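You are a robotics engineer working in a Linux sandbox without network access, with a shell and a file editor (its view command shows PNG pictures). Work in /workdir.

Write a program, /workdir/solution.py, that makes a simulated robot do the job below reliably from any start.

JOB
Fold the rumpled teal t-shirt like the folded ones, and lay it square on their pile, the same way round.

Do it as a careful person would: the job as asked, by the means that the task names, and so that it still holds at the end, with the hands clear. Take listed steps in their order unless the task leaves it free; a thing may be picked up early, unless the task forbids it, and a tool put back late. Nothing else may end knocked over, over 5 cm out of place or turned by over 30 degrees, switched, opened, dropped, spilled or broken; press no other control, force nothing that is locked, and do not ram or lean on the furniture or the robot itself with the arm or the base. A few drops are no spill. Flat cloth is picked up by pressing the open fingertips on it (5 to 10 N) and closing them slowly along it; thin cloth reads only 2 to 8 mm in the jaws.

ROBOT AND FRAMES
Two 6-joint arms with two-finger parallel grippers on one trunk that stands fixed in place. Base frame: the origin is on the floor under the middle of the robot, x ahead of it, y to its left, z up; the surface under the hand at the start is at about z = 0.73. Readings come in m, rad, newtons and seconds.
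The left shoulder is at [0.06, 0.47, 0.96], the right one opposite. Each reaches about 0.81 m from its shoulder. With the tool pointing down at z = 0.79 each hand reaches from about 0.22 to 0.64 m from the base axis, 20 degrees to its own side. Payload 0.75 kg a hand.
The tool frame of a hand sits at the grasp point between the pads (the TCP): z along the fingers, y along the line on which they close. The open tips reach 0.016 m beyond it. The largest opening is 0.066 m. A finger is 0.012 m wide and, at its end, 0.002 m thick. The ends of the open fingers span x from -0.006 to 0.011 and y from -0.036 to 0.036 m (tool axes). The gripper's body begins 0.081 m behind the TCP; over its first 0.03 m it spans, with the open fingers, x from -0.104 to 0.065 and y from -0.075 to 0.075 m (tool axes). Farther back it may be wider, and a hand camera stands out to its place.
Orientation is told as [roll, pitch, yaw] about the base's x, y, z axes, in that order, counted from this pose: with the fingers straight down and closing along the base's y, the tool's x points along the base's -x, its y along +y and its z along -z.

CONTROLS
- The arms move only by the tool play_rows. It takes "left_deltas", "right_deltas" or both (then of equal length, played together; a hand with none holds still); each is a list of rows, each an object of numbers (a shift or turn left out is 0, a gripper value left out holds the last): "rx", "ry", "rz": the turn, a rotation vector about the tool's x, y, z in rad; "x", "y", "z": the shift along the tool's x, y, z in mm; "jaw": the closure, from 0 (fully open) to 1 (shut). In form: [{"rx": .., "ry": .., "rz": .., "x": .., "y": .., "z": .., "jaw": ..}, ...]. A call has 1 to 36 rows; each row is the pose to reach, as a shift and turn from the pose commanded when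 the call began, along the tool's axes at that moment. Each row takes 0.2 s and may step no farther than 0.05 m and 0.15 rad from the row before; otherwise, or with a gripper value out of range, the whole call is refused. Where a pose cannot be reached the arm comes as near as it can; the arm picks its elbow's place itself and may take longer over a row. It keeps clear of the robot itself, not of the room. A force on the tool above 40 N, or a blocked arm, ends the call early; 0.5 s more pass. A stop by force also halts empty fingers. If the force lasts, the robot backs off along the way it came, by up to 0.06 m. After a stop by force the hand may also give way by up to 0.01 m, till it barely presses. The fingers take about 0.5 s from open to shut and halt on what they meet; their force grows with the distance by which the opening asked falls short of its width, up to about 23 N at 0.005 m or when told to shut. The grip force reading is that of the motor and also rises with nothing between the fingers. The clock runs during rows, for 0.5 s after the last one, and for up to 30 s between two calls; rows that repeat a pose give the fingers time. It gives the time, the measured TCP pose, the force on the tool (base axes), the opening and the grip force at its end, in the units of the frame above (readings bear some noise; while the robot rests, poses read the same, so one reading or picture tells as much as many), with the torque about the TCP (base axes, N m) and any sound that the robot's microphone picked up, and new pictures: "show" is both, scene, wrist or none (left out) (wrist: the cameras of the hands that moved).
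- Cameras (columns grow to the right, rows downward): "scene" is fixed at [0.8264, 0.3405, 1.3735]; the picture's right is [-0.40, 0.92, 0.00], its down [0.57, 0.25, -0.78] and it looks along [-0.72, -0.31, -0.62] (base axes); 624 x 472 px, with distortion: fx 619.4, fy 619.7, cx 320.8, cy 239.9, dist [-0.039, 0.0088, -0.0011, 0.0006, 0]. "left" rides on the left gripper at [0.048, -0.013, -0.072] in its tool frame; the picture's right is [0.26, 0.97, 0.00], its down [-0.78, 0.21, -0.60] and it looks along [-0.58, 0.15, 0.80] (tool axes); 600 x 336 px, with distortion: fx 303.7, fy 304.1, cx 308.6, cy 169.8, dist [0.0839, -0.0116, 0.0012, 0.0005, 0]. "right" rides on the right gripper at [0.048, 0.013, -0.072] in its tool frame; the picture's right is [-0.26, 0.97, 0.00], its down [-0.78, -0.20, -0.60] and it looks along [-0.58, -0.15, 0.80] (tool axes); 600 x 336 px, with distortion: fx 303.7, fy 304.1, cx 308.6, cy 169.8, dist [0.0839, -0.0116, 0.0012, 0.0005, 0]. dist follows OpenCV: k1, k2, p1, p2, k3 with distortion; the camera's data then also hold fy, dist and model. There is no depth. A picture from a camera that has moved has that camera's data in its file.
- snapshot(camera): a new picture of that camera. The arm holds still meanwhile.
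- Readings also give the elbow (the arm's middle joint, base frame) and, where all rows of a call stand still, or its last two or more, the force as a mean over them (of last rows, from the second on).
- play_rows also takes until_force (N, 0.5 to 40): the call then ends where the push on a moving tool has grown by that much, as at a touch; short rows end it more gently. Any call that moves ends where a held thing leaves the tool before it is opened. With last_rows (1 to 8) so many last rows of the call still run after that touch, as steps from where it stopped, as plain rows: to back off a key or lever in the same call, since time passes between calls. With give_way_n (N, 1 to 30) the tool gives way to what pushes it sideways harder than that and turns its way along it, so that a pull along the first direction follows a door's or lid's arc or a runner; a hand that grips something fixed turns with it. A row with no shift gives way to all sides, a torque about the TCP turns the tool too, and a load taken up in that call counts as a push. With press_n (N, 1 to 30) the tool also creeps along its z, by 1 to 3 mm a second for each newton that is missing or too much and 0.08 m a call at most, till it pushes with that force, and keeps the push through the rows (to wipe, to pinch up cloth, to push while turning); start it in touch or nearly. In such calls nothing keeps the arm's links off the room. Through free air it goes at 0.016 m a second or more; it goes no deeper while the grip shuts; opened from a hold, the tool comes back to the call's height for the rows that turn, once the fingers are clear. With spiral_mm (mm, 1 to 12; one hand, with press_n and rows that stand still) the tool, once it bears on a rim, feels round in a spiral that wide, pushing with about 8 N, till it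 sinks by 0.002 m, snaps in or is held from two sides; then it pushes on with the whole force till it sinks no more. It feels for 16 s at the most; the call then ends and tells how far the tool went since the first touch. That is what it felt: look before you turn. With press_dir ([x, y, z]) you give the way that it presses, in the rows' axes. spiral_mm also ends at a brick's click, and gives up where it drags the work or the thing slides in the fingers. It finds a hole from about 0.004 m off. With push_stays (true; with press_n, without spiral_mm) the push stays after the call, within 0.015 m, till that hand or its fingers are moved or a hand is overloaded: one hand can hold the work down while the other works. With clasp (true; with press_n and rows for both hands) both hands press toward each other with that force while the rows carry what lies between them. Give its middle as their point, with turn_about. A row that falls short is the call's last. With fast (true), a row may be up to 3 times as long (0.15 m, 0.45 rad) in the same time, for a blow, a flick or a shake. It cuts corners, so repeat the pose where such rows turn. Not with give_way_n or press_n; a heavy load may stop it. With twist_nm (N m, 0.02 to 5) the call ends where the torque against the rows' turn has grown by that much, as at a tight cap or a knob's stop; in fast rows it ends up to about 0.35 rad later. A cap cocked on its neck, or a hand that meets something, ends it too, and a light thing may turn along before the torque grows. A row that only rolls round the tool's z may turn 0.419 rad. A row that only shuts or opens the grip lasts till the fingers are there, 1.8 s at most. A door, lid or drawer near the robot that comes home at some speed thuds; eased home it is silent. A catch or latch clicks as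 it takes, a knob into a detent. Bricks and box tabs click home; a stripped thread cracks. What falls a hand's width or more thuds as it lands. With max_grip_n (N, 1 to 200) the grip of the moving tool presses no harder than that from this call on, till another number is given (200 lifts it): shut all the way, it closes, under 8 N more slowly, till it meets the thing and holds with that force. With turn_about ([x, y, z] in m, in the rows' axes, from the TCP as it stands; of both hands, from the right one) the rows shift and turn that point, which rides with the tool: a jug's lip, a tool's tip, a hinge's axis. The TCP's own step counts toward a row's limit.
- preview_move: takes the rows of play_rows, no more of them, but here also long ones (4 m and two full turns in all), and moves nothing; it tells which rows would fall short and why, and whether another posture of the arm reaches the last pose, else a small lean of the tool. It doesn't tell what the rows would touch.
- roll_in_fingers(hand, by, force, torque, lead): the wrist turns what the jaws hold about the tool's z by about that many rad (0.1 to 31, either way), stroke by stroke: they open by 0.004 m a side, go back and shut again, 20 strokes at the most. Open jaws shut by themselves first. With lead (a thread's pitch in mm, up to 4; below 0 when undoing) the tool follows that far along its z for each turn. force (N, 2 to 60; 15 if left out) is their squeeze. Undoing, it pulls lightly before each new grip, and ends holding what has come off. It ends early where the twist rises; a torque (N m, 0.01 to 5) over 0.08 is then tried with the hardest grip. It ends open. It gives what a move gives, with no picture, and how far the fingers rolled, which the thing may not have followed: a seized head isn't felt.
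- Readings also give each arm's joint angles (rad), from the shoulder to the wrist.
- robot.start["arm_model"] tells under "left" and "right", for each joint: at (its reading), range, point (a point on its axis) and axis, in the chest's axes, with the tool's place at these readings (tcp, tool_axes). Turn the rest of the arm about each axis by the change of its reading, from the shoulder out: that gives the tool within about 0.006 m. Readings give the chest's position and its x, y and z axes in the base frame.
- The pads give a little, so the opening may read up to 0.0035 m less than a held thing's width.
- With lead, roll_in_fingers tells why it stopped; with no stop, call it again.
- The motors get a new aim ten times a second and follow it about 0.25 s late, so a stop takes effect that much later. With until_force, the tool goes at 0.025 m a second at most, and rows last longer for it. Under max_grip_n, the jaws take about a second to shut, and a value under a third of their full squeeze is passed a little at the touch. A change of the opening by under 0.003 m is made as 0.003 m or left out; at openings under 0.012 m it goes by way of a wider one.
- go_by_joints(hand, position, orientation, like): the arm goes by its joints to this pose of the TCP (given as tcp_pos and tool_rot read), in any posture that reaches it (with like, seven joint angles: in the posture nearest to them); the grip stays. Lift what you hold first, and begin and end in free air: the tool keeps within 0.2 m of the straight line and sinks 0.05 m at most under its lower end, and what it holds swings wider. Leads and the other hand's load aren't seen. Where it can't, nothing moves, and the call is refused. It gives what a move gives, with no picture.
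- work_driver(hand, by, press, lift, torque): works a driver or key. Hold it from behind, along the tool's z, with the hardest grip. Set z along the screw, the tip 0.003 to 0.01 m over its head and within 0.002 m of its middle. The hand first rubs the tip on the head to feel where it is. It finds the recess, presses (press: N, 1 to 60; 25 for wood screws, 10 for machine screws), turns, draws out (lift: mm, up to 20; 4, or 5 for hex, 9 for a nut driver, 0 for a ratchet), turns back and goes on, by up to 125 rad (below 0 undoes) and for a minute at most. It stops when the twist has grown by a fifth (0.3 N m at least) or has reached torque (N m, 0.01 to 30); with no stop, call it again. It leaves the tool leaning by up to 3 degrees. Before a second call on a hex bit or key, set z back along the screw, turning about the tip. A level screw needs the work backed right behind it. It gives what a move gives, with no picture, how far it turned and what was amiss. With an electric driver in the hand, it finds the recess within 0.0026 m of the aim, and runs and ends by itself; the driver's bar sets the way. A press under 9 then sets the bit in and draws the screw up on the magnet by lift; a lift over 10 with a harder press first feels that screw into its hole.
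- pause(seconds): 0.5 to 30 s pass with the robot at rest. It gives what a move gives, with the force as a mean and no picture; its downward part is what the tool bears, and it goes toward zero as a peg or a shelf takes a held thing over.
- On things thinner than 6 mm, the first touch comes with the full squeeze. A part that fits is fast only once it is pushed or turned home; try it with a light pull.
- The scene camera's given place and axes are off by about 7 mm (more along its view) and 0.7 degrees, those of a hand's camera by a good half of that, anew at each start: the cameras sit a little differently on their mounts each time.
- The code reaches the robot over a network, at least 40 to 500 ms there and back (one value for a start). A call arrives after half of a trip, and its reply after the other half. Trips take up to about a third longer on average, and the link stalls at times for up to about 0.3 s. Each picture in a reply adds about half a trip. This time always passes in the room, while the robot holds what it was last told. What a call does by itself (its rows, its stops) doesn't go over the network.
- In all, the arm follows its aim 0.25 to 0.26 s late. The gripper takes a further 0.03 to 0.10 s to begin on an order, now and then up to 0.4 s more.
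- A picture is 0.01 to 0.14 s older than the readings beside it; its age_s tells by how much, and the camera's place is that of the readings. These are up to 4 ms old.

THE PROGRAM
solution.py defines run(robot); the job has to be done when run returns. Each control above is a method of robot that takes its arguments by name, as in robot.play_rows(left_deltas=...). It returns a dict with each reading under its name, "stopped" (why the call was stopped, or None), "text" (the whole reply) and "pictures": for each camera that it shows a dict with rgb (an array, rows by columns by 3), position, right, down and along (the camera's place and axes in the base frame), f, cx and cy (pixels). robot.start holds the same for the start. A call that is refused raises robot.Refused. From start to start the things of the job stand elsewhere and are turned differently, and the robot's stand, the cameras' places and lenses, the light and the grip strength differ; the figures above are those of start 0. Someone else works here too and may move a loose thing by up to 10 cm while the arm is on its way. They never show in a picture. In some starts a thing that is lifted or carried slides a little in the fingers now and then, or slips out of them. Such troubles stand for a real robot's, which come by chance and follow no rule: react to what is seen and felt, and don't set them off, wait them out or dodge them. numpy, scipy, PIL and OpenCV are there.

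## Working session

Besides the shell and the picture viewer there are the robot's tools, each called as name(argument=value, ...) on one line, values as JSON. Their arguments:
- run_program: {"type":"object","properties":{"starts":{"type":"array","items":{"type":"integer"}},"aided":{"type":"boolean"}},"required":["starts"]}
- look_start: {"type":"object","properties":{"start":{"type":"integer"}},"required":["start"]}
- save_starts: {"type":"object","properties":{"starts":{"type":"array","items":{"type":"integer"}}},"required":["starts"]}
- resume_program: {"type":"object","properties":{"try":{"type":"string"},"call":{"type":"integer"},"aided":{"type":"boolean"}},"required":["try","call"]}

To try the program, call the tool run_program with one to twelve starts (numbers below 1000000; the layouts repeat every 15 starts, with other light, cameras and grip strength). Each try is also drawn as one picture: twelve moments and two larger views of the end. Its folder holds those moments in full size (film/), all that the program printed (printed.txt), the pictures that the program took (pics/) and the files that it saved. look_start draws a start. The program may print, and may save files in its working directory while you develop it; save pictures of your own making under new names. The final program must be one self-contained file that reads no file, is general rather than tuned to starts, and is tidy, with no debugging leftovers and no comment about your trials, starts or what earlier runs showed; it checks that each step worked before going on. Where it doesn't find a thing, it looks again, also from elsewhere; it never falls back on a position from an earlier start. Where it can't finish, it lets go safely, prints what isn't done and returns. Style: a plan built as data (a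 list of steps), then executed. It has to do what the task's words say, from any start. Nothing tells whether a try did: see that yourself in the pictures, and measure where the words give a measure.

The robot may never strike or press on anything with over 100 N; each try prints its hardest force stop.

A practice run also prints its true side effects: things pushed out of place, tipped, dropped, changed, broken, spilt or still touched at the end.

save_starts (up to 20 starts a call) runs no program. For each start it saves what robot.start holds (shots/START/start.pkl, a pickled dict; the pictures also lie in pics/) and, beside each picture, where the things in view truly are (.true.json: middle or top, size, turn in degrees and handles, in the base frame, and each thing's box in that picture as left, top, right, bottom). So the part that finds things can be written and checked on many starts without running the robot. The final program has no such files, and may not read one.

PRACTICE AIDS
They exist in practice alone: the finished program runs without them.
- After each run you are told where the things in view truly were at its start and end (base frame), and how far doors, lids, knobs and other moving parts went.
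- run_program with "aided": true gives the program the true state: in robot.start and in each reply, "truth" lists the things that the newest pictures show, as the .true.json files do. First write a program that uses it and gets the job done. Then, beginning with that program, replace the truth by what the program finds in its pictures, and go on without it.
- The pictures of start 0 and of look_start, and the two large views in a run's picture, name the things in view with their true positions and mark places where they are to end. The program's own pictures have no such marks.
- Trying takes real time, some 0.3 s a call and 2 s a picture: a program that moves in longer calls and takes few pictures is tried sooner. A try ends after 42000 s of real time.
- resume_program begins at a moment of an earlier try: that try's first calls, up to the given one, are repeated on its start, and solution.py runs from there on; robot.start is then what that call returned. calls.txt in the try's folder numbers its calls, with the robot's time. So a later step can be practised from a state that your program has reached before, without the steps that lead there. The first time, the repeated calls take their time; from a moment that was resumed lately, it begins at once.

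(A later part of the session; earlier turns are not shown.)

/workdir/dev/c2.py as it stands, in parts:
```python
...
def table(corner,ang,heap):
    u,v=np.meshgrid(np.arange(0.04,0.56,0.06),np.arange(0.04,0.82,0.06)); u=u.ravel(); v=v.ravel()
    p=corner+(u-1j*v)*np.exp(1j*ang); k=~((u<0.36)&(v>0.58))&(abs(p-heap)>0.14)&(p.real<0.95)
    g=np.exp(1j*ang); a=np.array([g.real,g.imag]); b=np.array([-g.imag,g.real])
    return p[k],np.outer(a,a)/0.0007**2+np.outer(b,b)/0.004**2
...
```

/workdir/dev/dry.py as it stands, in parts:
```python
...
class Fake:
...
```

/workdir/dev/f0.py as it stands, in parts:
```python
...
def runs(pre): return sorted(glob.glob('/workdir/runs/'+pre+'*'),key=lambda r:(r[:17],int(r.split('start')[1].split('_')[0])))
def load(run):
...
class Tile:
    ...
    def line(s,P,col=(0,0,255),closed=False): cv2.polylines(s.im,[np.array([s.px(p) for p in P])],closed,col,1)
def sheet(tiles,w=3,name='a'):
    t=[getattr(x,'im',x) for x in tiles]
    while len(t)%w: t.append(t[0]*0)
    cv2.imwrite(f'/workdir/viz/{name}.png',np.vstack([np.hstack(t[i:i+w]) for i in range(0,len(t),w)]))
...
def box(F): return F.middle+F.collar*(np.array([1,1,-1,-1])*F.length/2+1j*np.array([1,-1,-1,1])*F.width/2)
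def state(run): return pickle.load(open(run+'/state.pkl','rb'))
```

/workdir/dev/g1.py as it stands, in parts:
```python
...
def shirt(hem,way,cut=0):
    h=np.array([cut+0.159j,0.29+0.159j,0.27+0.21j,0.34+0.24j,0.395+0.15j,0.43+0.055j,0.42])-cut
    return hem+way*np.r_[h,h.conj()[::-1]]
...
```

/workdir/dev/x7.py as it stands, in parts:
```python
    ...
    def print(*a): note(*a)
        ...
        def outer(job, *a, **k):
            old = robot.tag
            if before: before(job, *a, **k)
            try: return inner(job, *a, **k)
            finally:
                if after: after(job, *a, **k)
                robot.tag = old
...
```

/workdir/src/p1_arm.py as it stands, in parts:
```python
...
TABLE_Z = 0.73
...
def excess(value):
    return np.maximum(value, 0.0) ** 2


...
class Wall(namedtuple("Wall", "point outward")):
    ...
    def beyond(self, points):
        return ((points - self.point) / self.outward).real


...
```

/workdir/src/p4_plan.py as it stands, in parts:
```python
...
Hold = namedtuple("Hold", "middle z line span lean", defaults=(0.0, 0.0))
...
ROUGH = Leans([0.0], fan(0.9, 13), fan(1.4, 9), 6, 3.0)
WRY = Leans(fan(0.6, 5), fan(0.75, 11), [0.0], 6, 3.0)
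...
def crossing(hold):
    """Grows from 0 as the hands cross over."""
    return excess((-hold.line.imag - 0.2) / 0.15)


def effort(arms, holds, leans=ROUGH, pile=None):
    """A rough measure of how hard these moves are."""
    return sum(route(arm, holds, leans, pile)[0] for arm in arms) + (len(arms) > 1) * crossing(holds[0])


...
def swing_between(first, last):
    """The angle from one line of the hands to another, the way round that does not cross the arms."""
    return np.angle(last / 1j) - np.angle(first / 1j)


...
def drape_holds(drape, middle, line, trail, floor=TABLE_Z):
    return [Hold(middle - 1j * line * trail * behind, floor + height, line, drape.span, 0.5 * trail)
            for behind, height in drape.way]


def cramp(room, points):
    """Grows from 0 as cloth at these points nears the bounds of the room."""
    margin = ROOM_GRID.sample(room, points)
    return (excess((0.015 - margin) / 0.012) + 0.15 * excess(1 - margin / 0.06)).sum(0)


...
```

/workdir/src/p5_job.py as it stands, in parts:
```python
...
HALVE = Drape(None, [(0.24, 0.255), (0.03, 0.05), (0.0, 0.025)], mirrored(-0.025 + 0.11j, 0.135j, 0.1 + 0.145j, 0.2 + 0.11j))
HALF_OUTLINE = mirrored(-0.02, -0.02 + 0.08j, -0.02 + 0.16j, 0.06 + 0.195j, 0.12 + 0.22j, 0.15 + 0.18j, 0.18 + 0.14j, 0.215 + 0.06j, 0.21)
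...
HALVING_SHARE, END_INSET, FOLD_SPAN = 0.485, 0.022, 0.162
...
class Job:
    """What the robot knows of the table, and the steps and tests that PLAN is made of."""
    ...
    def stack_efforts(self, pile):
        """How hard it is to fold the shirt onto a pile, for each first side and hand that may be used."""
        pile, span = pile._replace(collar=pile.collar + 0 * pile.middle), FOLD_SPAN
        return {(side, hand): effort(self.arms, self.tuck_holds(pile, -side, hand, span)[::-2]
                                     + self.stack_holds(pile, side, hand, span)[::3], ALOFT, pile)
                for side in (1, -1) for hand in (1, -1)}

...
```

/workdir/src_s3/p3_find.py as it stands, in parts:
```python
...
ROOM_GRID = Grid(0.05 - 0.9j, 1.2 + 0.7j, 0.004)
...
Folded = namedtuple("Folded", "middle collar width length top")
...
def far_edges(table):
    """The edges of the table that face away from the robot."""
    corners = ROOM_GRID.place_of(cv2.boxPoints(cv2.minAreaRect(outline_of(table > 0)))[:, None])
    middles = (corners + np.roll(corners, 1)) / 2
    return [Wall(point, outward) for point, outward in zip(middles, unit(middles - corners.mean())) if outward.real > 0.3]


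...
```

```bash
cd /workdir; cat src/p3_find.py; cat dev/x7.py; cat dev/mk.sh; cat dev/g1.sh; cat dev/g1.py
```

```text
# ---------------------------------------------------------------- finding things

ROOM_GRID = Grid(0.05 - 0.9j, 1.2 + 0.7j, 0.004)
CLOTH_GRID = Grid(0.08 - 0.7j, 1.0 + 0.6j, 0.002)
CLOTH_Z = TABLE_Z + 0.005

# The small t-shirt as it lies flat.
HEM_WIDTH, SHIRT_LENGTH, NECK_TO_PRINT, NECK_DEPTH, SHOULDER_DROP = 0.318, 0.43, 0.146, 0.052, 0.02

# A folded shirt: its middle, the direction of its collar, its size and the height of its top.
Folded = namedtuple("Folded", "middle collar width length top")


def corners_of(folded):
    return folded.middle + folded.collar * (np.array([1, 1, -1, -1]) * folded.length
                                            + np.array([1j, -1j, -1j, 1j]) * folded.width) / 2


def beyond(folded, points):
    """How far these points lie outside a folded shirt's box."""
    local = (points - folded.middle) / folded.collar
    return np.maximum(np.abs(local.real) - folded.length / 2, np.abs(local.imag) - folded.width / 2)


def mosaic(views, grid, z, *kinds):
    """Blend of the views' layers on a plane, the nearest and steepest counting most; and the views per cell."""
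    total, weights, count = 0, 0, 0
    for view in views:
        seen, *layers = view.chart(grid, z, *(getattr(view, kind) for kind in kinds))
        weight = seen * (0.002 / view.footprint(grid.points)) ** 3
        total, weights, count = total + weight * np.array(layers), weights + weight, count + seen
    return (*(total / (weights + 1e-9)), count)


def find_table(views):
    """How far each cell of ROOM_GRID lies inside the table's edge.

    The table is where the views' grain agrees, and the wood of the same colour that adjoins it.
    """
    textures = np.array([grain(view)[0] for view in views])
    pairs = np.abs(textures).sum(0) ** 2 - (textures ** 2).sum(0)
    agreement = blur(textures.sum(0) ** 2 - (textures ** 2).sum(0), 6) / (blur(pairs, 6) + 1)
    sure = morph(GRAIN_GRID.sample(np.pad(agreement[2:-2, 2:-2], 2), ROOM_GRID.points) > 0.65, cv2.MORPH_OPEN, 6)
    sure = filled(outline_of(morph(sure, cv2.MORPH_ERODE, 3)), ROOM_GRID.shape)
    if sure.sum() * ROOM_GRID.cell ** 2 < 0.06:
        return None
    wood, blueness, count = mosaic(views, ROOM_GRID, TABLE_Z, "wood", "blueness")
    alike = (wood > 0.7) & (count >= 2) & (blueness < np.median(blueness[sure & (wood > 0.7)]) + 0.11)
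    _, patches = cv2.connectedComponents(morph(alike | sure, cv2.MORPH_OPEN, 6).astype(np.uint8))
    hull = cv2.convexHull(outline_of(patches == np.bincount(patches[sure]).argmax()))
    box = filled(cv2.boxPoints(cv2.minAreaRect(hull)).round().astype(np.int32)[:, None], ROOM_GRID.shape)
    return ROOM_GRID.depth(filled(hull, ROOM_GRID.shape) | morph(box, cv2.MORPH_OPEN, 28))


def far_edges(table):
    """The edges of the table that face away from the robot."""
    corners = ROOM_GRID.place_of(cv2.boxPoints(cv2.minAreaRect(outline_of(table > 0)))[:, None])
    middles = (corners + np.roll(corners, 1)) / 2
    return [Wall(point, outward) for point, outward in zip(middles, unit(middles - corners.mean())) if outward.real > 0.3]


def spot_pile(views, table):
    """Roughly where the pile's top shirt lies."""
    orange, _ = mosaic(views, ROOM_GRID, TABLE_Z + 0.04, "orange")
    contour = outline_of(morph((orange > 0.5) & (table > -0.08), cv2.MORPH_OPEN, 6))
    if contour is None or cv2.contourArea(contour) * ROOM_GRID.cell ** 2 < 0.01:
        return None
    return ROOM_GRID.points[filled(contour, ROOM_GRID.shape)].mean()


def evenly(points):
    """An outline anticlockwise, smoothed, with a point every 2 mm."""
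    if np.sum(points.conj() * np.roll(points, -1)).imag < 0:
        points = points[::-1]
    points = sum(np.roll(points, k) for k in (-1, 0, 1)) / 3
    arc = np.r_[0, np.cumsum(np.abs(np.roll(points, -1) - points))]
    return np.interp(np.arange(0, arc[-1], 0.002), arc, np.r_[points, points[:1]])


def fit_rectangle(points):
    """Middle, long direction, width and length of the box that most of an outline follows."""
    ways = np.exp(1j * np.radians(np.arange(0, 180, 0.5)))
    local = points * ways.conj()[:, None]
    low, high = (np.percentile([local.real, local.imag], share, axis=2) for share in (8, 92))
    size = high - low
    off = np.minimum(np.abs([local.real, local.imag] - low[..., None]), np.abs([local.real, local.imag] - high[..., None]))
    best = np.argmin(np.where(size[0] >= size[1], np.minimum(off.min(0) ** 2, 0.008 ** 2).sum(1), np.inf))
    return complex(*(low + high)[:, best] / 2) * ways[best], ways[best], size[1, best], size[0, best]


def find_pile(views, near):
    """The pile's top shirt, from views that see it from different sides."""
    grid = Grid(near - 0.22 - 0.22j, near + 0.22 + 0.22j, 0.002)

    def agreement(z):
        charts = [view.chart(grid, z, view.orange) for view in views]
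        count, hits = sum(seen for seen, _ in charts), sum(seen * orange for seen, orange in charts)
        return ((hits > count - 0.5) & (count >= 2)).sum() / (((hits > 0.5) & (count >= 2)).sum() + 1)

    z = max(TABLE_Z + np.arange(0.01, 0.12, 0.004), key=agreement)
    orange, shade, count = mosaic(views, grid, z, "orange", "shade")
    mask = morph(orange > 0.6, cv2.MORPH_OPEN, 2)
    contour = outline_of(mask)
    if contour is None or len(contour) < 200 or (grid.sample(count, grid.place_of(contour)) < 1).mean() > 0.03:
        return None
    outline = evenly(grid.place_of(contour))
    middle, way, width, length = fit_rectangle(outline)
    inside = morph(mask, cv2.MORPH_ERODE, 3)
    lines = np.abs(blur(shade, 0.8) - blur(shade, 2.5))
    local = (grid.points - middle) / way
    ends = [lines[inside & (np.abs(local.imag) < 0.06) & (np.abs(sign * local.real - length / 2 + 0.035) < 0.03)].mean()
            for sign in (1, -1)]
    if not (0.12 < width < length < 0.3 and max(ends) > 1.3 * min(ends)):
        return None
    way = way if ends[0] > ends[1] else -way
    along = ((outline - middle) / way).real
    return Folded(middle + way * (along.max() - length / 2) / 2, way, width, along.max() + length / 2, z + 0.011)


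class Cloth:
    """The teal shirt as it lies: its outline, and the print if that shows."""

    def __init__(self, views, z=CLOTH_Z):
        grid, self.z = CLOTH_GRID, z
        teal, yellow, shade, count = mosaic(views, grid, z, "teal", "yellow", "shade")
        body = morph(teal > 0.7, cv2.MORPH_OPEN, 1)
        emblem = (yellow > 0.5) & morph(body, cv2.MORPH_CLOSE, 22)
        contour = outline_of(morph(body | emblem | (teal + yellow > 0.7) & morph(emblem, cv2.MORPH_DILATE, 2),
                                   cv2.MORPH_CLOSE, 1))
        self.mask = filled(contour, grid.shape)
        self.area = self.mask.sum() * grid.cell ** 2
        self.whole = self.area > 0.008 and (count[morph(self.mask, cv2.MORPH_DILATE, 3)] == 0).sum() < 25
        if self.area == 0:
            return
        self.middle = grid.points[self.mask].mean()
        self.depth = grid.depth(self.mask)
        self.outline = evenly(grid.place_of(contour))
        self.plain = plain = morph(self.mask & ~morph(emblem, cv2.MORPH_DILATE, 2), cv2.MORPH_ERODE, 2)
        self.creases = plain * (blur(shade * plain, 3) / (blur(plain, 3) + 1e-3)
                                - blur(shade * plain, 0.7) / (blur(plain, 0.7) + 1e-3))
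        disc = morph(emblem & self.mask, cv2.MORPH_OPEN, 8)
        self.emblem = grid.points[disc].mean() if disc.sum() * grid.cell ** 2 > 0.0012 else None

    def inside(self, points):
        return CLOTH_GRID.sample(self.depth, points)

    def has_moved(self, views):
        """Whether these views show bare table where the cloth lay."""
        wood, yellow, _ = mosaic(views, CLOTH_GRID, self.z, "wood", "yellow")
        return morph((wood > 0.8) & (yellow < 0.2) & (self.depth > 0.01) & self.plain, cv2.MORPH_OPEN, 3).sum() > 80

    def tips(self, inset):
        """Two points just inside the ends of the cloth's longest extent."""
        spans = np.abs(self.outline[:, None] - self.outline)
        cells = CLOTH_GRID.points[self.mask]
        return [tip + inset * unit(cells[np.abs(cells - tip) < 0.04].mean() - tip)
                for tip in self.outline[list(np.unravel_index(spans.argmax(), spans.shape))]]

    def corners(self, span=15):
        """Indices of the outline's outward corners, and the angles it turns by there."""
        line = self.outline
        bend = np.angle((np.roll(line, -span) - line) / (line - np.roll(line, span)))
        peak = np.max([np.roll(bend, k) for k in range(-span // 2, span // 2 + 1)], 0)
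        found = np.flatnonzero((bend == peak) & (bend > 0.7))
        return found, bend[found]

    def hem(self):
        """The stretch of the outline, corner to corner, that is the hem; None if it does not show."""
        line, best = self.outline, (1.0, None)
        corners, _ = self.corners()
        for first in corners:
            for last in corners:
                edge = np.roll(line, -first)[:(last - first) % len(line) + 1]
                chord = edge[-1] - edge[0]
                if not -0.045 < abs(chord) - HEM_WIDTH < 0.03:
                    continue
                way = unit(chord)
                bow = np.abs(((edge - edge[0]) / way).imag).max()
                behind = edge[0] + chord * np.linspace(0.1, 0.9, 17)[:, None] + 1j * way * np.linspace(0.025, 0.12, 8)
                sides = [np.roll(line, -index)[step * 25] - line[index] for index, step in ((first, -1), (last, 1))]
                skew = max(abs(np.angle(side / (1j * way))) for side in sides)
                stitches = CLOTH_GRID.sample(self.creases, edge[10:-10, None] + 1j * way * np.arange(0.012, 0.03, 0.001))
                doubt = (((abs(chord) - HEM_WIDTH) / 0.06) ** 2 + (bow / 0.04) ** 2 + (skew / 0.9) ** 2
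                         + 5 * (self.inside(behind) < 0).mean() + 0.5 * (stitches.mean(0).max() < 0.008))
                if doubt < best[0]:
                    best = (doubt, edge)
        return best[1]

    def reach(self, points, way, limit=0.4):
        """How far the cloth goes on from each of these points in one direction."""
        steps = np.arange(0, limit, 0.001)
        outside = self.inside(np.asarray(points)[..., None] + np.asarray(way)[..., None] * steps) < 0
        return np.where(outside.any(-1), steps[outside.argmax(-1)], limit)

    def ends(self, way, offset, inset):
        """The points just inside the ends of a halved shirt, on a line beside its print, at which it has all layers."""
        start, depth = self.emblem + 1j * way * offset, self.reach(self.emblem, -way)
        below, above = self.reach(start, np.array([-way, way]))
        below = np.clip(below, depth - 0.01, depth + 0.01)
        above = min(above, NECK_TO_PRINT - SHOULDER_DROP, SHIRT_LENGTH + 0.01 - NECK_TO_PRINT - depth - below)
        return start + way * np.array([inset - below, above - inset])

    def folded(self, top):
        """The shirt's box where it lies folded with the print on top, else None."""
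        middle, way, width, length = fit_rectangle(self.outline)
        if self.emblem is None or length > 0.3 or self.area < 0.8 * width * length:
            return None
        way = max((way * 1j ** k for k in range(4)), key=lambda way: ((middle - self.emblem) / way).real)
        local = (self.outline - middle) / way
        crest, neck = np.percentile(local.real, 8), local.real[np.abs(local.imag) < 0.07].max()
        right, left = np.percentile(local.imag, (8, 92))
        return Folded(middle + way * complex(crest + neck, right + left) / 2, way, left - right, neck - crest, top)

    def neck(self, way):
        """The middle of the neck opening, from the collar's seam that curves roughly this way from the print."""
        rise, aside, tilt, curve = (part.ravel() for part in np.meshgrid(
            np.arange(-0.024, 0.017, 0.002), np.arange(-0.05, 0.0505, 0.002), np.linspace(-0.36, 0.36, 7), (13, 17, 21)))
        across, axis = np.linspace(-0.046, 0.046, 31)[:, None], way * np.exp(1j * tilt)
        lowest = self.emblem + way * (NECK_TO_PRINT - NECK_DEPTH + rise + 1j * aside)
        seam = np.clip(CLOTH_GRID.sample(self.creases, lowest + axis * (curve * across ** 2 + 1j * across)), -0.03, 0.06)
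        best = np.argmax(seam.mean(0) - 3 * aside ** 2 - 0.03 * tilt ** 2)
        return lowest[best] + way * self.reach(lowest[best] + 1j * way * np.linspace(-0.065, 0.065, 27), way, 0.075).max()

    def front(self, length):
        """The shirt's frame where it lies face up, spread out and about so long, else None."""
        if self.emblem is None:
            return None
        ways = np.exp(1j * np.radians(np.arange(0, 360, 2.0)))[:, None]
        starts = self.emblem + 1j * ways * np.linspace(-0.05, 0.05, 11)
        above, below = self.reach(starts, ways), self.reach(starts, -ways)
        misfit = np.abs(above - NECK_TO_PRINT).mean(1) + np.abs(below - length + NECK_TO_PRINT).mean(1) + 3 * below.std(1)
        if misfit.min() > 0.08:
            return None
        front = Front(self, self.neck(ways[misfit.argmin(), 0]), ways[misfit.argmin(), 0])
        return front if -0.04 < front.length - length < 0.03 and min(map(front.half_width, (1, -1))) > 0.125 else None


class Front:
    """A shirt lying face up, whole or halved. Its frame has the lower edge at 0, x toward the neck and y to the left."""

    def __init__(self, cloth, neck, way):
        across = np.linspace(-0.11, 0.11, 23)
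        for _ in range(3):
            depths = NECK_TO_PRINT + cloth.reach(neck + way * (1j * across - NECK_TO_PRINT), -way)
            slant, self.length = np.polyfit(across, depths, 1)
            way = way * unit(1 + 1j * slant)
        self.cloth, self.neck, self.way, self.bow = cloth, neck, way, np.abs(depths - self.length).max()

    def place(self, local):
        return self.neck + self.way * (local - self.length)

    def half_width(self, side):
        """How far one side lies from the neck's line, just below the sleeve."""
        rows = self.length - np.linspace(0.185, 0.21, 6)
        return np.median(self.cloth.reach(self.place(np.maximum(rows, 0.02)), side * 1j * self.way))
plain_run, plain_print = run, print
def instrument(robot):
    global PLAN, print
    def print(*a): note(*a)
    def wrap(name, before=None, after=None):
        inner = getattr(Job, name)
        def outer(job, *a, **k):
            old = robot.tag
            if before: before(job, *a, **k)
            try: return inner(job, *a, **k)
            finally:
                if after: after(job, *a, **k)
                robot.tag = old
        setattr(Job, name, outer)
    def tag(t): return lambda job, *a, **k: setattr(robot, 'tag', t)
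    def looked(job):
        if job.cloth is not None: note(f'  [{len(robot.log)-1}] {(time.time()-T0)/60:.0f}min', seen(job))
        save(job, robot)
        if time.time()-T0 > LIMIT*60: raise TimeoutError
    def made(job, r): robot.arms = job.arms; JOB.append(job); RESTORE and restore(job); SETUP(job)
    wrap('__init__', after=made); wrap('look', tag('look'), looked); wrap('survey', tag('survey'))
    wrap('measure_pile', tag('pile'), lambda job, near: job.pile and note('    pile', np.round(job.pile.middle, 3), round(np.degrees(np.angle(job.pile.collar))), rigid(robot)))
    wrap('perform', lambda job, move, *a, **k: note(f'    cost {move.effort:.1f}+{move.drawback:.1f}', np.round([move.holds[0].middle, move.holds[-1].middle], 2), np.degrees(np.angle([move.holds[0].line, move.holds[-1].line])).round()))
    wrap('pinch', after=lambda job, poses, o: note('    grip', [a.width for a in poses]))
    wrap('let_go', lambda job, arms, *a: note('    held', [a.width for a in arms]))
    wrap('pull_taut', after=lambda job, *a: note('    span', round(np.linalg.norm(np.subtract(*[a.goal.position + FINGERTIP * a.goal.axes[:, 2] for a in job.arms])), 3)))
    for step in PLAN: wrap(step.act.__name__, tag(step.act.__name__))
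    PLAN = [s._replace(act=getattr(Job, s.act.__name__), name=s.act.__name__) for s in PLAN]
LIMIT = 75; JOB = []; RESTORE = True; SETUP = lambda job: None
def run(robot):
    robot = Logged(robot); instrument(robot); vary()
    try: plain_run(robot)
    except TimeoutError: note('TIME')
    except Exception: note(traceback.format_exc()[-900:]); plain_print('CRASH')
    finally:
        save(JOB[0], robot); note(teal_truth(robot), rigid(robot))
    plain_print(' '.join(l.strip()[:12] for l in open('notes.txt') if l[0] not in ' {' or 'setback' in l))
#!/bin/bash
cd /workdir; cat src/p*.py dev/wrap.py "${@/#/dev/}" > solution.py
cd /workdir
(OUT=a python dev/g1.py $1 $2 $3 $4 > /tmp/a.txt 2>&1 &  OUT=b python dev/g1.py $5 $6 $7 $8 > /tmp/b.txt 2>&1; wait); cat /tmp/a.txt /tmp/b.txt | grep -v "^   BAD" | cut -c1-200; python -c "
import cv2,numpy as np
cv2.imwrite('/workdir/viz/a.png',np.vstack([cv2.imread('/workdir/viz/a.png'),cv2.imread('/workdir/viz/b.png')]))"
# synthetic pipeline through the planner
exec(open('/workdir/dev/f0.py').read())
sys.path.insert(0,'/workdir/dev'); from dry import Fake
def synth(poly,emblem=None,z=0.735):
    c=Cloth.__new__(Cloth); g=CLOTH_GRID; i=(np.array(poly)-g.low)/g.cell
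    m=cv2.fillPoly(np.zeros(g.shape,np.uint8),[np.round(np.stack([i.imag,i.real],1)).astype(np.int32)],1)>0
    c.mask=m; c.area=m.sum()*4e-6; c.whole=True; c.middle=g.points[m].mean(); c.depth=g.depth(m); c.outline=evenly(g.place_of(outline_of(m))); c.emblem=emblem; c.z=z
    return c
Cloth.has_moved=lambda s,v:False
def shirt(hem,way,cut=0):
    h=np.array([cut+0.159j,0.29+0.159j,0.27+0.21j,0.34+0.24j,0.395+0.15j,0.43+0.055j,0.42])-cut
    return hem+way*np.r_[h,h.conj()[::-1]]
T=[]
R=[r for r in runs('011') if len(sys.argv)<2 or r[-3:] in sys.argv[1:]]
for r in R:
    log,arms,views=load(r); S=state(r); V=views(4,5,6)
    f=Fake(globals(),log[0]); job=Job(f); job.table=S['table']; job.pile=job.home=Folded(*S['pile']); job.views_from(OVERVIEWS[-1:])
    for a in job.arms: a.walls=far_edges(job.table)
    job.cloth=Cloth(V,0.75)
    t=Tile(V,0.52-0.08j,0.52,0.73,380,r[-3:]); t.line(ROOM_GRID.place_of(outline_of(job.room()>0)),(255,255,255),True)
    M=[]; P=job.perform
    def perform(move,*a,**k): M.append(move); print('  %.1f+%.0f'%(move.effort,move.drawback),'(%.0fs)'%(time.time()-t0),end=''); P(move._replace(effort=0),*a,**k); job.views_from(OVERVIEWS)
    job.perform=perform; print(r[-3:],'eff %.1f'%job.pinch_effort(*job.cloth.tips(0.024),LOOSE),end='')
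    def frame():
        h,p=M[-1].holds[-1],M[-1].holds[-2]; return h.middle,unit(p.middle-h.middle),h.line
    def setf(hem,way,cut=0,col=(0,0,255)):
        p=shirt(hem,way,cut); job.cloth=synth(p,hem+way*(0.284-cut)); t.line(p,col,True); return Front(job.cloth,hem+way*(0.43-cut),way)
    if not job.is_at_hand():
        t0=time.time(); tips=job.cloth.tips(0.024); job.fetch(); a,b=M[-1].holds[0].middle,M[-1].holds[-1].middle; t.line([a,b],(0,255,255)); o=max(tips,key=lambda p:abs(p-a))
        if abs(o-b)>0.44: o=b+0.44*unit(o-b)
        job.cloth=synth([b,(o+b)/2+0.2j*(o-b),o,(o+b)/2-0.2j*(o-b)])
    t0=time.time(); job.shake_out(); m,a,l=frame(); t.line(m+a*np.array([0.22j,-0.22j,0.25-0.16j,0.25+0.16j]),(0,0,0),True)
    job.hem=m+a*np.array([0.25-0.159j,0.25+0.159j]); job.cloth.emblem=None
    t0=time.time(); job.lay_flat(); m,a,l=frame(); job.front=setf(m,a)
    t0=time.time(); job.halve(); m,a,l=frame(); job.half=setf(m-0.02*a,a,0.2,(0,255,0)); t.dot([flat(tip_of(x,M[-1].holds[-1])) for x in job.arms],(0,255,0))
    st=job.station(); t.line(box(st),(0,128,255),True); t.line([st.middle,st.middle+0.1*st.collar],(0,128,255))
    print('  station',np.round((st.middle-job.home.middle)/job.home.collar,2),np.round(st.middle,2),'clear %.3f'%beyond(st,job.cloth.outline).min(),end='')
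    job.pile=st; t0=time.time(); job.stack()
    for arm,col in zip(job.arms,((255,0,0),(0,0,255))): t.dot([flat(tip_of(arm,M[-1].holds[k])) for k in (0,-1)],col)
    h=M[-1].holds[-1]; side=int(np.sign(((h.middle-st.middle)/st.collar).imag)); job.loose_side=lambda: -side
    job.cloth=synth(shirt(st.middle+st.collar*(-0.116+0.033j*side),st.collar,0.2),st.middle+st.collar*(-0.03+0.033j*side)); job.on_pile=True; t0=time.time(); job.tuck()
    print('  bad',f.bad,'t',round(f.t),flush=True); T.append(t)
sheet(T,4,os.environ.get('OUT','a'))
```

```bash
cd /workdir; cat dev/f0.py; cat dev/g5.py; cat dev/g7.py; ls runs | grep 011; cat dev/wrap.py
```

```text
import sys,pickle,time,glob,os
exec(''.join(open(f).read() for f in sorted(glob.glob('/workdir/src/p*.py'))))
np.set_printoptions(precision=3,suppress=True,linewidth=170)
MEAN=[np.mean([pickle.load(open(f,'rb'))[k] for f in glob.glob('/workdir/dev/err_*.pkl')],0)*(np.arange(17)<11) for k in (0,1)]
def runs(pre): return sorted(glob.glob('/workdir/runs/'+pre+'*'),key=lambda r:(r[:17],int(r.split('start')[1].split('_')[0])))
def load(run):
    log=pickle.load(open(run+'/log.pkl','rb')); arms=[Arm('left',1),Arm('right',-1)]
    f=f"/workdir/dev/err_{run.split('start')[1].split('_')[0]}.pkl"; E=pickle.load(open(f,'rb')) if os.path.exists(f) else MEAN
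    for a,e in zip(arms,E): a.errors=e.copy()
    if os.path.exists(run+'/state.pkl'):
        S=pickle.load(open(run+'/state.pkl','rb'))
        for a,e,f in zip(arms,S['errors'],S['fingers']): a.errors=e; a.fingers=f
    def views(*idx):
        out=[]
        for i in idx:
            o=log[i]
            for a in arms:
                if a.name in (o.get('pictures') or {}):
                    j=i
                    while a.name+'_tcp_pos' not in log[j]: j-=1
                    a.take_reading(log[j]); v=View(a,o['pictures'][a.name]); v.r,v.g,v.b=np.moveaxis(v.rgb,-1,0); out.append(v)
        return out
    return log,arms,views
class Tile:
    def __init__(s,views,c,half,z=0.735,n=500,label=''):
        for v in views: v.r,v.g,v.b=np.moveaxis(v.rgb,-1,0)
        s.g=Grid(c-half*(1+1j),c+half*(1+1j),2*half/n); s.n=n
        s.im=np.ascontiguousarray(np.stack(mosaic(views,s.g,z,'b','g','r')[:3],-1)[:n,:n][::-1,::-1].astype(np.uint8)); s.text(label)
    def text(s,t,row=0): cv2.putText(s.im,t,(5,18+18*row),0,0.55,(255,255,255),2)
    def px(s,p): i=(p-s.g.low)/s.g.cell; return (int(round(s.n-1-i.imag)),int(round(s.n-1-i.real)))
    def dot(s,p,col=(0,0,255),r=3):
        for q in np.atleast_1d(p): cv2.circle(s.im,s.px(q),r,col,-1)
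    def line(s,P,col=(0,0,255),closed=False): cv2.polylines(s.im,[np.array([s.px(p) for p in P])],closed,col,1)
def sheet(tiles,w=3,name='a'):
    t=[getattr(x,'im',x) for x in tiles]
    while len(t)%w: t.append(t[0]*0)
    cv2.imwrite(f'/workdir/viz/{name}.png',np.vstack([np.hstack(t[i:i+w]) for i in range(0,len(t),w)]))
def teal(o):
    t=[t for t in o.get('truth',[]) if 'teal' in t['name']]; return t[0] if t else None
def box(F): return F.middle+F.collar*(np.array([1,1,-1,-1])*F.length/2+1j*np.array([1,-1,-1,1])*F.width/2)
def state(run): return pickle.load(open(run+'/state.pkl','rb'))
exec(open('/workdir/dev/g1.py').read().split("T=[]")[0])
T=[]
for r in [r for r in runs('011') if r[-3:] in sys.argv[1:]]:
    log,arms,views=load(r); S=state(r); V=views(4,5,6)
    f=Fake(globals(),log[0]); job=Job(f); job.table=S['table']; job.pile=job.home=Folded(*S['pile'])
    for a in job.arms: a.walls=far_edges(job.table)
    room=job.room(); goals,costs=job.stations; best=np.min(list(costs.values()),0); k=np.argsort(best+25*np.abs(goals.middle-job.pile.middle))[:60]
    print(r[-3:],np.round(job.home.middle,2),[(np.round(goals.middle[i],2),min(costs,key=lambda q:costs[q][i]),round(best[i])) for i in k[:40:4]])
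    goals=goals._replace(middle=goals.middle[k]); costs={q:c[k] for q,c in costs.items()}
    mid=ROOM_GRID.points[::4,::4][room[::4,::4]>0]; mid,way=(p.ravel() for p in np.meshgrid(mid,np.exp(1j*np.radians(np.arange(0,360,6)))))
    c=cramp(room,mid+way*HALVE.outline[:,None]); ok=(c<12)&(mid.real<0.7)&(np.abs(mid.imag)<0.45); mid,way,c=mid[ok],way[ok],c[ok]
    out=mid+way*HALF_OUTLINE[:,None]; cl=np.max([beyond(goals._replace(middle=m),out).min(0) for m in goals.middle],0); ok=cl>0.025; mid,way,c=mid[ok],way[ok],c[ok]
    E=np.concatenate([job.onward(lambda l:mid[i:i+500]+way[i:i+500]*l,goals,costs) for i in range(0,len(mid),500)]); tot=c+E.min(1); o=np.argsort(tot)[:1500]; mid,way,c,E,tot=mid[o],way[o],c[o],E[o],tot[o]
    H=np.min([effort(job.arms,[Hold(0.47+0*mid,TABLE_Z,1j+0*mid,0.29)]+drape_holds(HALVE._replace(span=0.3),mid,way/(-1j*tr),tr),ALOFT)+crossing(Hold(0,0,way/(-1j*tr)))*0 +10*excess(np.abs(np.angle(way/(-1j*tr)/1j))-1.7)*100 for tr in (1,-1)],0) if 0 else None
    H=np.min([effort(job.arms,[Hold(0.47+0*mid,TABLE_Z,1j+0*mid,0.29)]+drape_holds(HALVE._replace(span=0.3),mid,1j*way*tr,tr),ALOFT)+crossing(Hold(0,0,1j*way*tr)) for tr in (1,-1)],0)
    tot=tot+H; shown=[]
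    for i in np.argsort(tot):
        if any(abs(np.angle(way[i]/w))<0.5 for w in shown): continue
        shown.append(way[i]); j=E[i].argmin(); print('  ',np.round(mid[i],2),round(np.degrees(np.angle(way[i]))),'cramp %.0f onward %.0f halve %.0f'%(c[i],E[i,j],H[i]),np.round(goals.middle[j],2),{q:round(v[j]) for q,v in costs.items() if v[j]<100})
        t=Tile(V,0.52-0.08j,0.52,0.73,380,r[-3:]); t.line(shirt(mid[i]-0.02*way[i],way[i],0.2),(0,255,0),True); t.line(box(goals._replace(middle=goals.middle[j])),(0,128,255),True); T.append(t)
        if len(shown)==4: break
    while len(T)%4: T.append(T[0].im*0)
sheet(T,4,os.environ.get('OUT','a'))
exec(open('/workdir/dev/g1.py').read().split("T=[]")[0])
r=runs('011_start107')[0]
log,arms,views=load(r); S=state(r)
f=Fake(globals(),log[0]); job=Job(f); job.table=S['table']; job.pile=job.home=H=Folded(*S['pile']); print(H)
print([(j['range']) for j in log[0]['arm_model']['left']['joints']] if 'joints' in log[0]['arm_model']['left'] else log[0]['arm_model']['left'])
for a in job.arms: a.walls=far_edges(job.table)
pinch=Hold(0.37+0.08j,TABLE_Z,1j,0.162); L=job.arms[0]
for t in (0,-15,-30):
  for m in (0.36-0.13j,0.36-0.15j,0.36-0.17j,0.36-0.19j,0.39-0.19j,0.39-0.22j):
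    P=H._replace(middle=m,collar=np.exp(1j*np.radians(t))); holds=job.stack_holds(P,-1,-1,FOLD_SPAN)
    mv=plan_move(job.arms,lifting(pinch,holds[0],0.25),holds,pile=P); p=mv.poses[-1][L]; an,d=L.solve(*p); b=gripper_body(*p)
    print(t,m,'%.0f'%mv.effort,[round(float(route(a,mv.holds,FINE,P)[0])) for a in job.arms],'strain',[round(3*float(L.strain(*q[L],pile=P))) for q in mv.poses[-4:]],'reach %.3f'%abs(flat(tip_of(L,holds[-1])-L.shoulder)),'wr %.3f'%d,np.round(an,2),'z',np.round(p.axes[:,2],2),'x',np.round(p.axes[:,0],2),'low',b[b[:,2].argmin()].round(3))
011_start105
011_start106
011_start107
011_start108
011_start109
011_start110
011_start111
011_start112
011_start113
011_start114
011_start115
011_start116


# ==== development wrapper
import os, pickle, time, builtins
np.set_printoptions(precision=3, suppress=True, linewidth=160)
START = int(os.getcwd().split('start')[-1].split('_')[0]) if 'start' in os.getcwd() else 0
T0 = time.time()
def trace(*a):
    with open('trace.txt', 'a') as f: builtins.print(*a, file=f)
class Logged:
    def __init__(s, robot):
        s.r, s.start, s.Refused, s.log, s.tag, s.arms = robot, robot.start, robot.Refused, [dict(robot.start, tag='start')], '', ()
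    def play_rows(s, **k):
        o = s.r.play_rows(**k); n = len(k.get('left_deltas') or k.get('right_deltas'))
        s.log.append(dict(o, tag=s.tag, goal={a.name: tuple(a.goal) for a in s.arms}))
        extra = [f'{k}:{v}' for k, v in o.items() if not any(k.endswith(e) for e in ('_tcp_pos','_tool_rot','_force',' force','_moment','_width',' angles','_elbow','z of','position','axes','truth','pictures','text','time_s','goal','tag')) and v is not None]
        trace(f"[{len(s.log)-1}] {s.tag} n={n} t={o.get('time_s')} real={time.time()-T0:.0f}", *[f"{a.name[0]}:{a.goal.position} e={(np.array(o[a.name+'_tcp_pos'])-a.command.position)*1000} F={o[a.name+'_ft_force']} w={o[a.name+'_gripper_width']}" for a in s.arms if a.name+'_deltas' in k], *extra, *[x for x in o.get('pictures') or {}])
        return o
    def go_by_joints(s, **k):
        o = s.r.go_by_joints(**k); s.log.append(dict(o, tag=s.tag)); h = k['hand']
        trace(f"[{len(s.log)-1}] joints t={o.get('time_s')} e={(np.array(o[h+'_tcp_pos'])-k['position'])*1000}")
        return o
def save(job, robot):
    pickle.dump(robot.log, open('log.pkl', 'wb'))
    pickle.dump(dict(errors=[a.errors for a in job.arms], fingers=[a.fingers for a in job.arms], table=job.table, pile=job.pile and tuple(job.pile), home=job.home and tuple(job.home)), open('state.pkl', 'wb'))
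import glob, traceback
def begin(robot):
    robot = Logged(robot); job = Job(robot); robot.arms = job.arms
    return robot, job
def restore(job):
    old = sorted(glob.glob(f'/workdir/runs/*_start{START}/state.pkl'))
    if not old: return False
    S = pickle.load(open(old[0], 'rb')); job.table = S['table']; job.pile = job.home = Folded(*S.get('home', S['pile']))
    for a, e, f in zip(job.arms, S['errors'], S['fingers']): a.errors, a.fingers, a.walls = e, f, far_edges(job.table); a.stay()
    return True
def seen(job):
    c, f, p = job.cloth, job.front, job.package
    s = f'A {c.area:.3f}' + ('' if c.whole else ' part') + (' hem' if job.hem is not None else '')
    for n, f in (('flat', f), ('half', job.half)):
        if f: s += f' {n} L {f.length:.3f} hw {f.half_width(1):.3f} {f.half_width(-1):.3f} bow {f.bow:.3f} emb {((c.emblem-f.neck)/f.way).imag:.3f} over {((f.cloth.outline-f.neck)/f.way).real.max():.3f}'
    if p: s += f' pkg {p.width:.3f}x{p.length:.3f} out {beyond(p, c.outline).max():.3f}'
    if p and job.on_pile: s += f' off {np.round((p.middle-job.pile.middle)/job.pile.collar, 3)} {np.angle(p.collar/job.pile.collar):.2f}'
    return s
def note(*a):
    trace('##', *a)
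    with open('notes.txt', 'a') as f: builtins.print(*a, file=f)
def rigid(robot):
    tr = {x['name']: x for o in robot.log for x in o.get('truth', [])}
    return ' '.join(f"{k.split()[-2 if 'shirt' in k else -1][0]}{tr[k]['centre'][:2]}{tr[k]['yaw']:.0f}" for k in ('linen board', 'folded orange t-shirt') if k in tr)
def teal_truth(robot):
    for o in robot.log[::-1]:
        for t in o.get('truth', []):
            if 'teal' in t['name']: return {k: t[k] for k in ('centre', 'corners', 'top_z', 'neck') if k in t}
```

```bash
cd /workdir; cat > dev/g8.py <<'EOF'
# best (station, half) pair for each turn of the pile
exec(open('/workdir/dev/g1.py').read().split("T=[]")[0])
T=[]; TURNS=eval(os.environ.get('TURNS','(-60,-45,-30,-15,0,15,30,45)'))
for r in [r for r in runs('011') if r[-3:] in sys.argv[1:]]:
    log,arms,views=load(r); S=state(r); V=views(4,5,6)
    f=Fake(globals(),log[0]); job=Job(f); job.table=S['table']; job.pile=job.home=H=Folded(*S['pile'])
    for a in job.arms: a.walls=far_edges(job.table)
    room=job.room(); print(r[-3:],np.round(H.middle,2),round(np.degrees(np.angle(H.collar))))
    mid=ROOM_GRID.points[::5,::5][room[::5,::5]>0]; mid,way=(p.ravel() for p in np.meshgrid(mid,np.exp(1j*np.radians(np.arange(0,360,10)))))
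    c=cramp(room,mid+way*HALVE.outline[:,None]); ok=(c<15)&(mid.real<0.7)&(np.abs(mid.imag)<0.45); mid,way,c=mid[ok],way[ok],c[ok]
    keys=[(s,h) for s in (1,-1) for h in (1,-1)]
    P={(s,h):np.concatenate([effort(job.arms,[Hold((mid+way*(0.1+1j*s*job.fold_line))[i:i+3000],TABLE_Z,h*way[i:i+3000],FOLD_SPAN)],WRY) for i in range(0,len(mid),3000)]) for s,h in keys}
    ok=np.min(list(P.values()),0)+c<25; mid,way,c=mid[ok],way[ok],c[ok]; P={k:v[ok] for k,v in P.items()}
    tr=np.where((1j*way).imag>0,1,-1)
    HV=np.concatenate([np.min([effort(job.arms,[Hold(0.47+0*m,TABLE_Z,1j+0*m,0.29)]+drape_holds(HALVE._replace(span=0.3),m,1j*w*t,t),ROUGH)+crossing(Hold(0,0,1j*w*t)) for t in (1,-1)],0) for m,w in ((mid[i:i+500],way[i:i+500]) for i in range(0,len(mid),500))])
    ok=np.min(list(P.values()),0)+c+HV<35; mid,way,c,HV=mid[ok],way[ok],c[ok],HV[ok]; P={k:v[ok] for k,v in P.items()}
    out=mid+way*HALF_OUTLINE[:,None]
    for turn_ in TURNS:
        col=H.collar*np.exp(1j*np.radians(turn_))
        m=ROOM_GRID.points[::5,::5][job.table[::5,::5]>H.length/2]; m=m[(m.real<0.62)&(m.imag<0.1)&(np.abs(m-(0.06+0.47j))<0.82)&(np.abs(m-(0.06-0.47j))<0.75)]
        C=job.stack_efforts(H._replace(middle=m,collar=col)); ok=np.min(list(C.values()),0)<40
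        if not ok.any(): print('  ',turn_,'none'); T.append(np.zeros((250,250,3),np.uint8)); continue
        m=m[ok]; C={k:v[ok] for k,v in C.items()}
        cl=np.min([beyond(H._replace(middle=H.middle+s*(m-H.middle),collar=H.collar*np.exp(1j*s*np.radians(turn_))),out[...,None]).min(0) for s in (0.4,0.6,0.8,0.9,1)],0)
        E=np.array([np.add.outer(P[s,h]+0.5*swing_between(h*way,h*col)**2+c+HV,C[s,h])+excess((0.039-cl)/0.005)+25*np.abs(m-H.middle) for s,h in keys])
        k,i,j=np.unravel_index(E.argmin(),E.shape)
        print('  ',turn_,'tot %.0f'%(E.min()-25*abs(m[j]-H.middle)),keys[k],'half',np.round(mid[i],2),round(np.degrees(np.angle(way[i]))),'cramp %.0f halve %.0f pinch %.0f stack %.0f clear %.3f'%(c[i],HV[i],P[keys[k]][i],C[keys[k]][j],cl[i,j]),np.round(m[j],2),flush=True)
        t=Tile(V,0.52-0.08j,0.52,0.73,250,f'{r[-3:]} {turn_} {E.min()-25*abs(m[j]-H.middle):.0f}'); t.line(shirt(mid[i]-0.02*way[i],way[i],0.2),(0,255,0),True); t.line(box(H._replace(middle=m[j],collar=col)),(0,128,255),True); t.line([m[j],m[j]+0.1*col],(0,128,255)); T.append(t)
sheet(T,len(TURNS),os.environ.get('OUT','a'))
EOF
time (OUT=a python dev/g8.py 105 107 > /tmp/a.txt 2>&1 & OUT=b python dev/g8.py 109 112 > /tmp/b.txt 2>&1; wait); cat /tmp/a.txt /tmp/b.txt; python -c "
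import cv2,numpy as np
cv2.imwrite('/workdir/viz/a.png',np.vstack([cv2.imread('/workdir/viz/a.png'),cv2.imread('/workdir/viz/b.png')]))"
```

```text
105 (0.77-0.24j) 50
   -60 tot 48 (1, -1) half (0.49+0.22j) 180 cramp 2 halve 1 pinch 9 stack 24 clear 0.026 (0.49-0.1j)
   -45 tot 91 (1, -1) half (0.51+0.26j) 180 cramp 6 halve 7 pinch 17 stack 39 clear 0.018 (0.45-0.06j)
   -30 tot 37 (-1, 1) half (0.37+0.08j) 110 cramp 1 halve 10 pinch 10 stack 9 clear 0.026 (0.43-0.04j)
   -15 tot 27 (-1, 1) half (0.37+0.06j) 120 cramp 1 halve 0 pinch 11 stack 11 clear 0.030 (0.45-0.06j)
   0 tot 28 (-1, 1) half (0.37+0.06j) 120 cramp 1 halve 0 pinch 11 stack 15 clear 0.036 (0.49-0.06j)
   15 tot 17 (-1, 1) half (0.37+0.06j) 120 cramp 1 halve 0 pinch 11 stack 3 clear 0.032 (0.47-0.08j)
   30 tot 12 (-1, 1) half (0.39+0.04j) 110 cramp 0 halve 1 pinch 5 stack 4 clear 0.033 (0.51-0.1j)
   45 tot 3 (1, 1) half (0.41+0.08j) 100 cramp 0 halve 1 pinch 1 stack 1 clear 0.037 (0.47-0.08j)
107 (0.37-0.51j) 3
   -60 tot 3 (-1, -1) half (0.41+0.18j) -80 cramp 1 halve 1 pinch 0 stack 1 clear 0.049 (0.41-0.22j)
   -45 tot 3 (-1, -1) half (0.41+0.18j) -80 cramp 1 halve 1 pinch 0 stack 1 clear 0.040 (0.45-0.2j)
   -30 tot 6 (-1, -1) half (0.45+0.18j) -80 cramp 1 halve 3 pinch 0 stack 2 clear 0.035 (0.43-0.18j)
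   -15 tot 11 (-1, -1) half (0.43+0.2j) -90 cramp 2 halve 2 pinch 0 stack 5 clear 0.043 (0.43-0.16j)
   0 tot 19 (-1, -1) half (0.43+0.2j) -90 cramp 2 halve 2 pinch 0 stack 12 clear 0.034 (0.41-0.14j)
   15 tot 32 (-1, 1) half (0.43+0.02j) 90 cramp 1 halve 1 pinch 2 stack 14 clear 0.021 (0.33-0.12j)
   30 tot 42 (-1, 1) half (0.43+0.02j) 90 cramp 1 halve 1 pinch 2 stack 34 clear 0.031 (0.35-0.14j)
   45 tot 33 (-1, 1) half (0.43+0.02j) 80 cramp 5 halve 6 pinch 1 stack 19 clear 0.033 (0.37-0.14j)
109 (0.8-0.36j) 46
   -60 tot 9 (-1, -1) half (0.43+0.2j) -80 cramp 1 halve 2 pinch 0 stack 5 clear 0.040 (0.43-0.16j)
   -45 tot 13 (-1, -1) half (0.45+0.2j) -90 cramp 1 halve 3 pinch 0 stack 8 clear 0.036 (0.41-0.14j)
   -30 tot 30 (-1, -1) half (0.35+0.22j) -50 cramp 7 halve 2 pinch 2 stack 15 clear 0.029 (0.39-0.12j)
   -15 tot 63 (-1, -1) half (0.39+0.24j) -60 cramp 9 halve 14 pinch 1 stack 16 clear 0.016 (0.37-0.1j)
   0 tot 44 (-1, 1) half (0.43+0.04j) 100 cramp 9 halve 1 pinch 8 stack 16 clear 0.024 (0.39-0.12j)
   15 tot 22 (-1, 1) half (0.43+0.02j) 90 cramp 2 halve 1 pinch 4 stack 4 clear 0.023 (0.41-0.14j)
   30 tot 12 (-1, 1) half (0.41+0.02j) 90 cramp 6 halve 2 pinch 1 stack 3 clear 0.043 (0.43-0.16j)
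   45 tot 5 (-1, 1) half (0.43+0j) 90 cramp 0 halve 1 pinch 1 stack 2 clear 0.052 (0.45-0.18j)
112 (0.77-0.38j) 48
   -60 tot 11 (-1, -1) half (0.43+0.2j) -80 cramp 2 halve 3 pinch 0 stack 5 clear 0.043 (0.43-0.16j)
   -45 tot 18 (-1, -1) half (0.45+0.2j) -90 cramp 2 halve 3 pinch 0 stack 10 clear 0.034 (0.41-0.14j)
   -30 tot 35 (-1, -1) half (0.35+0.22j) -50 cramp 11 halve 2 pinch 2 stack 15 clear 0.028 (0.39-0.12j)
   -15 tot 71 (-1, 1) half (0.43+0.04j) 100 cramp 12 halve 1 pinch 9 stack 15 clear 0.010 (0.37-0.1j)
   0 tot 50 (-1, 1) half (0.43+0.04j) 100 cramp 12 halve 1 pinch 9 stack 15 clear 0.022 (0.39-0.12j)
   15 tot 20 (-1, 1) half (0.43+0.02j) 90 cramp 3 halve 1 pinch 6 stack 3 clear 0.025 (0.41-0.14j)
   30 tot 14 (-1, 1) half (0.41+0.02j) 90 cramp 8 halve 2 pinch 1 stack 2 clear 0.044 (0.43-0.16j)
   45 tot 5 (-1, 1) half (0.43+0j) 90 cramp 0 halve 1 pinch 1 stack 2 clear 0.049 (0.45-0.18j)
real	2m13.916s
user	3m59.168s
sys	0m23.078s
```

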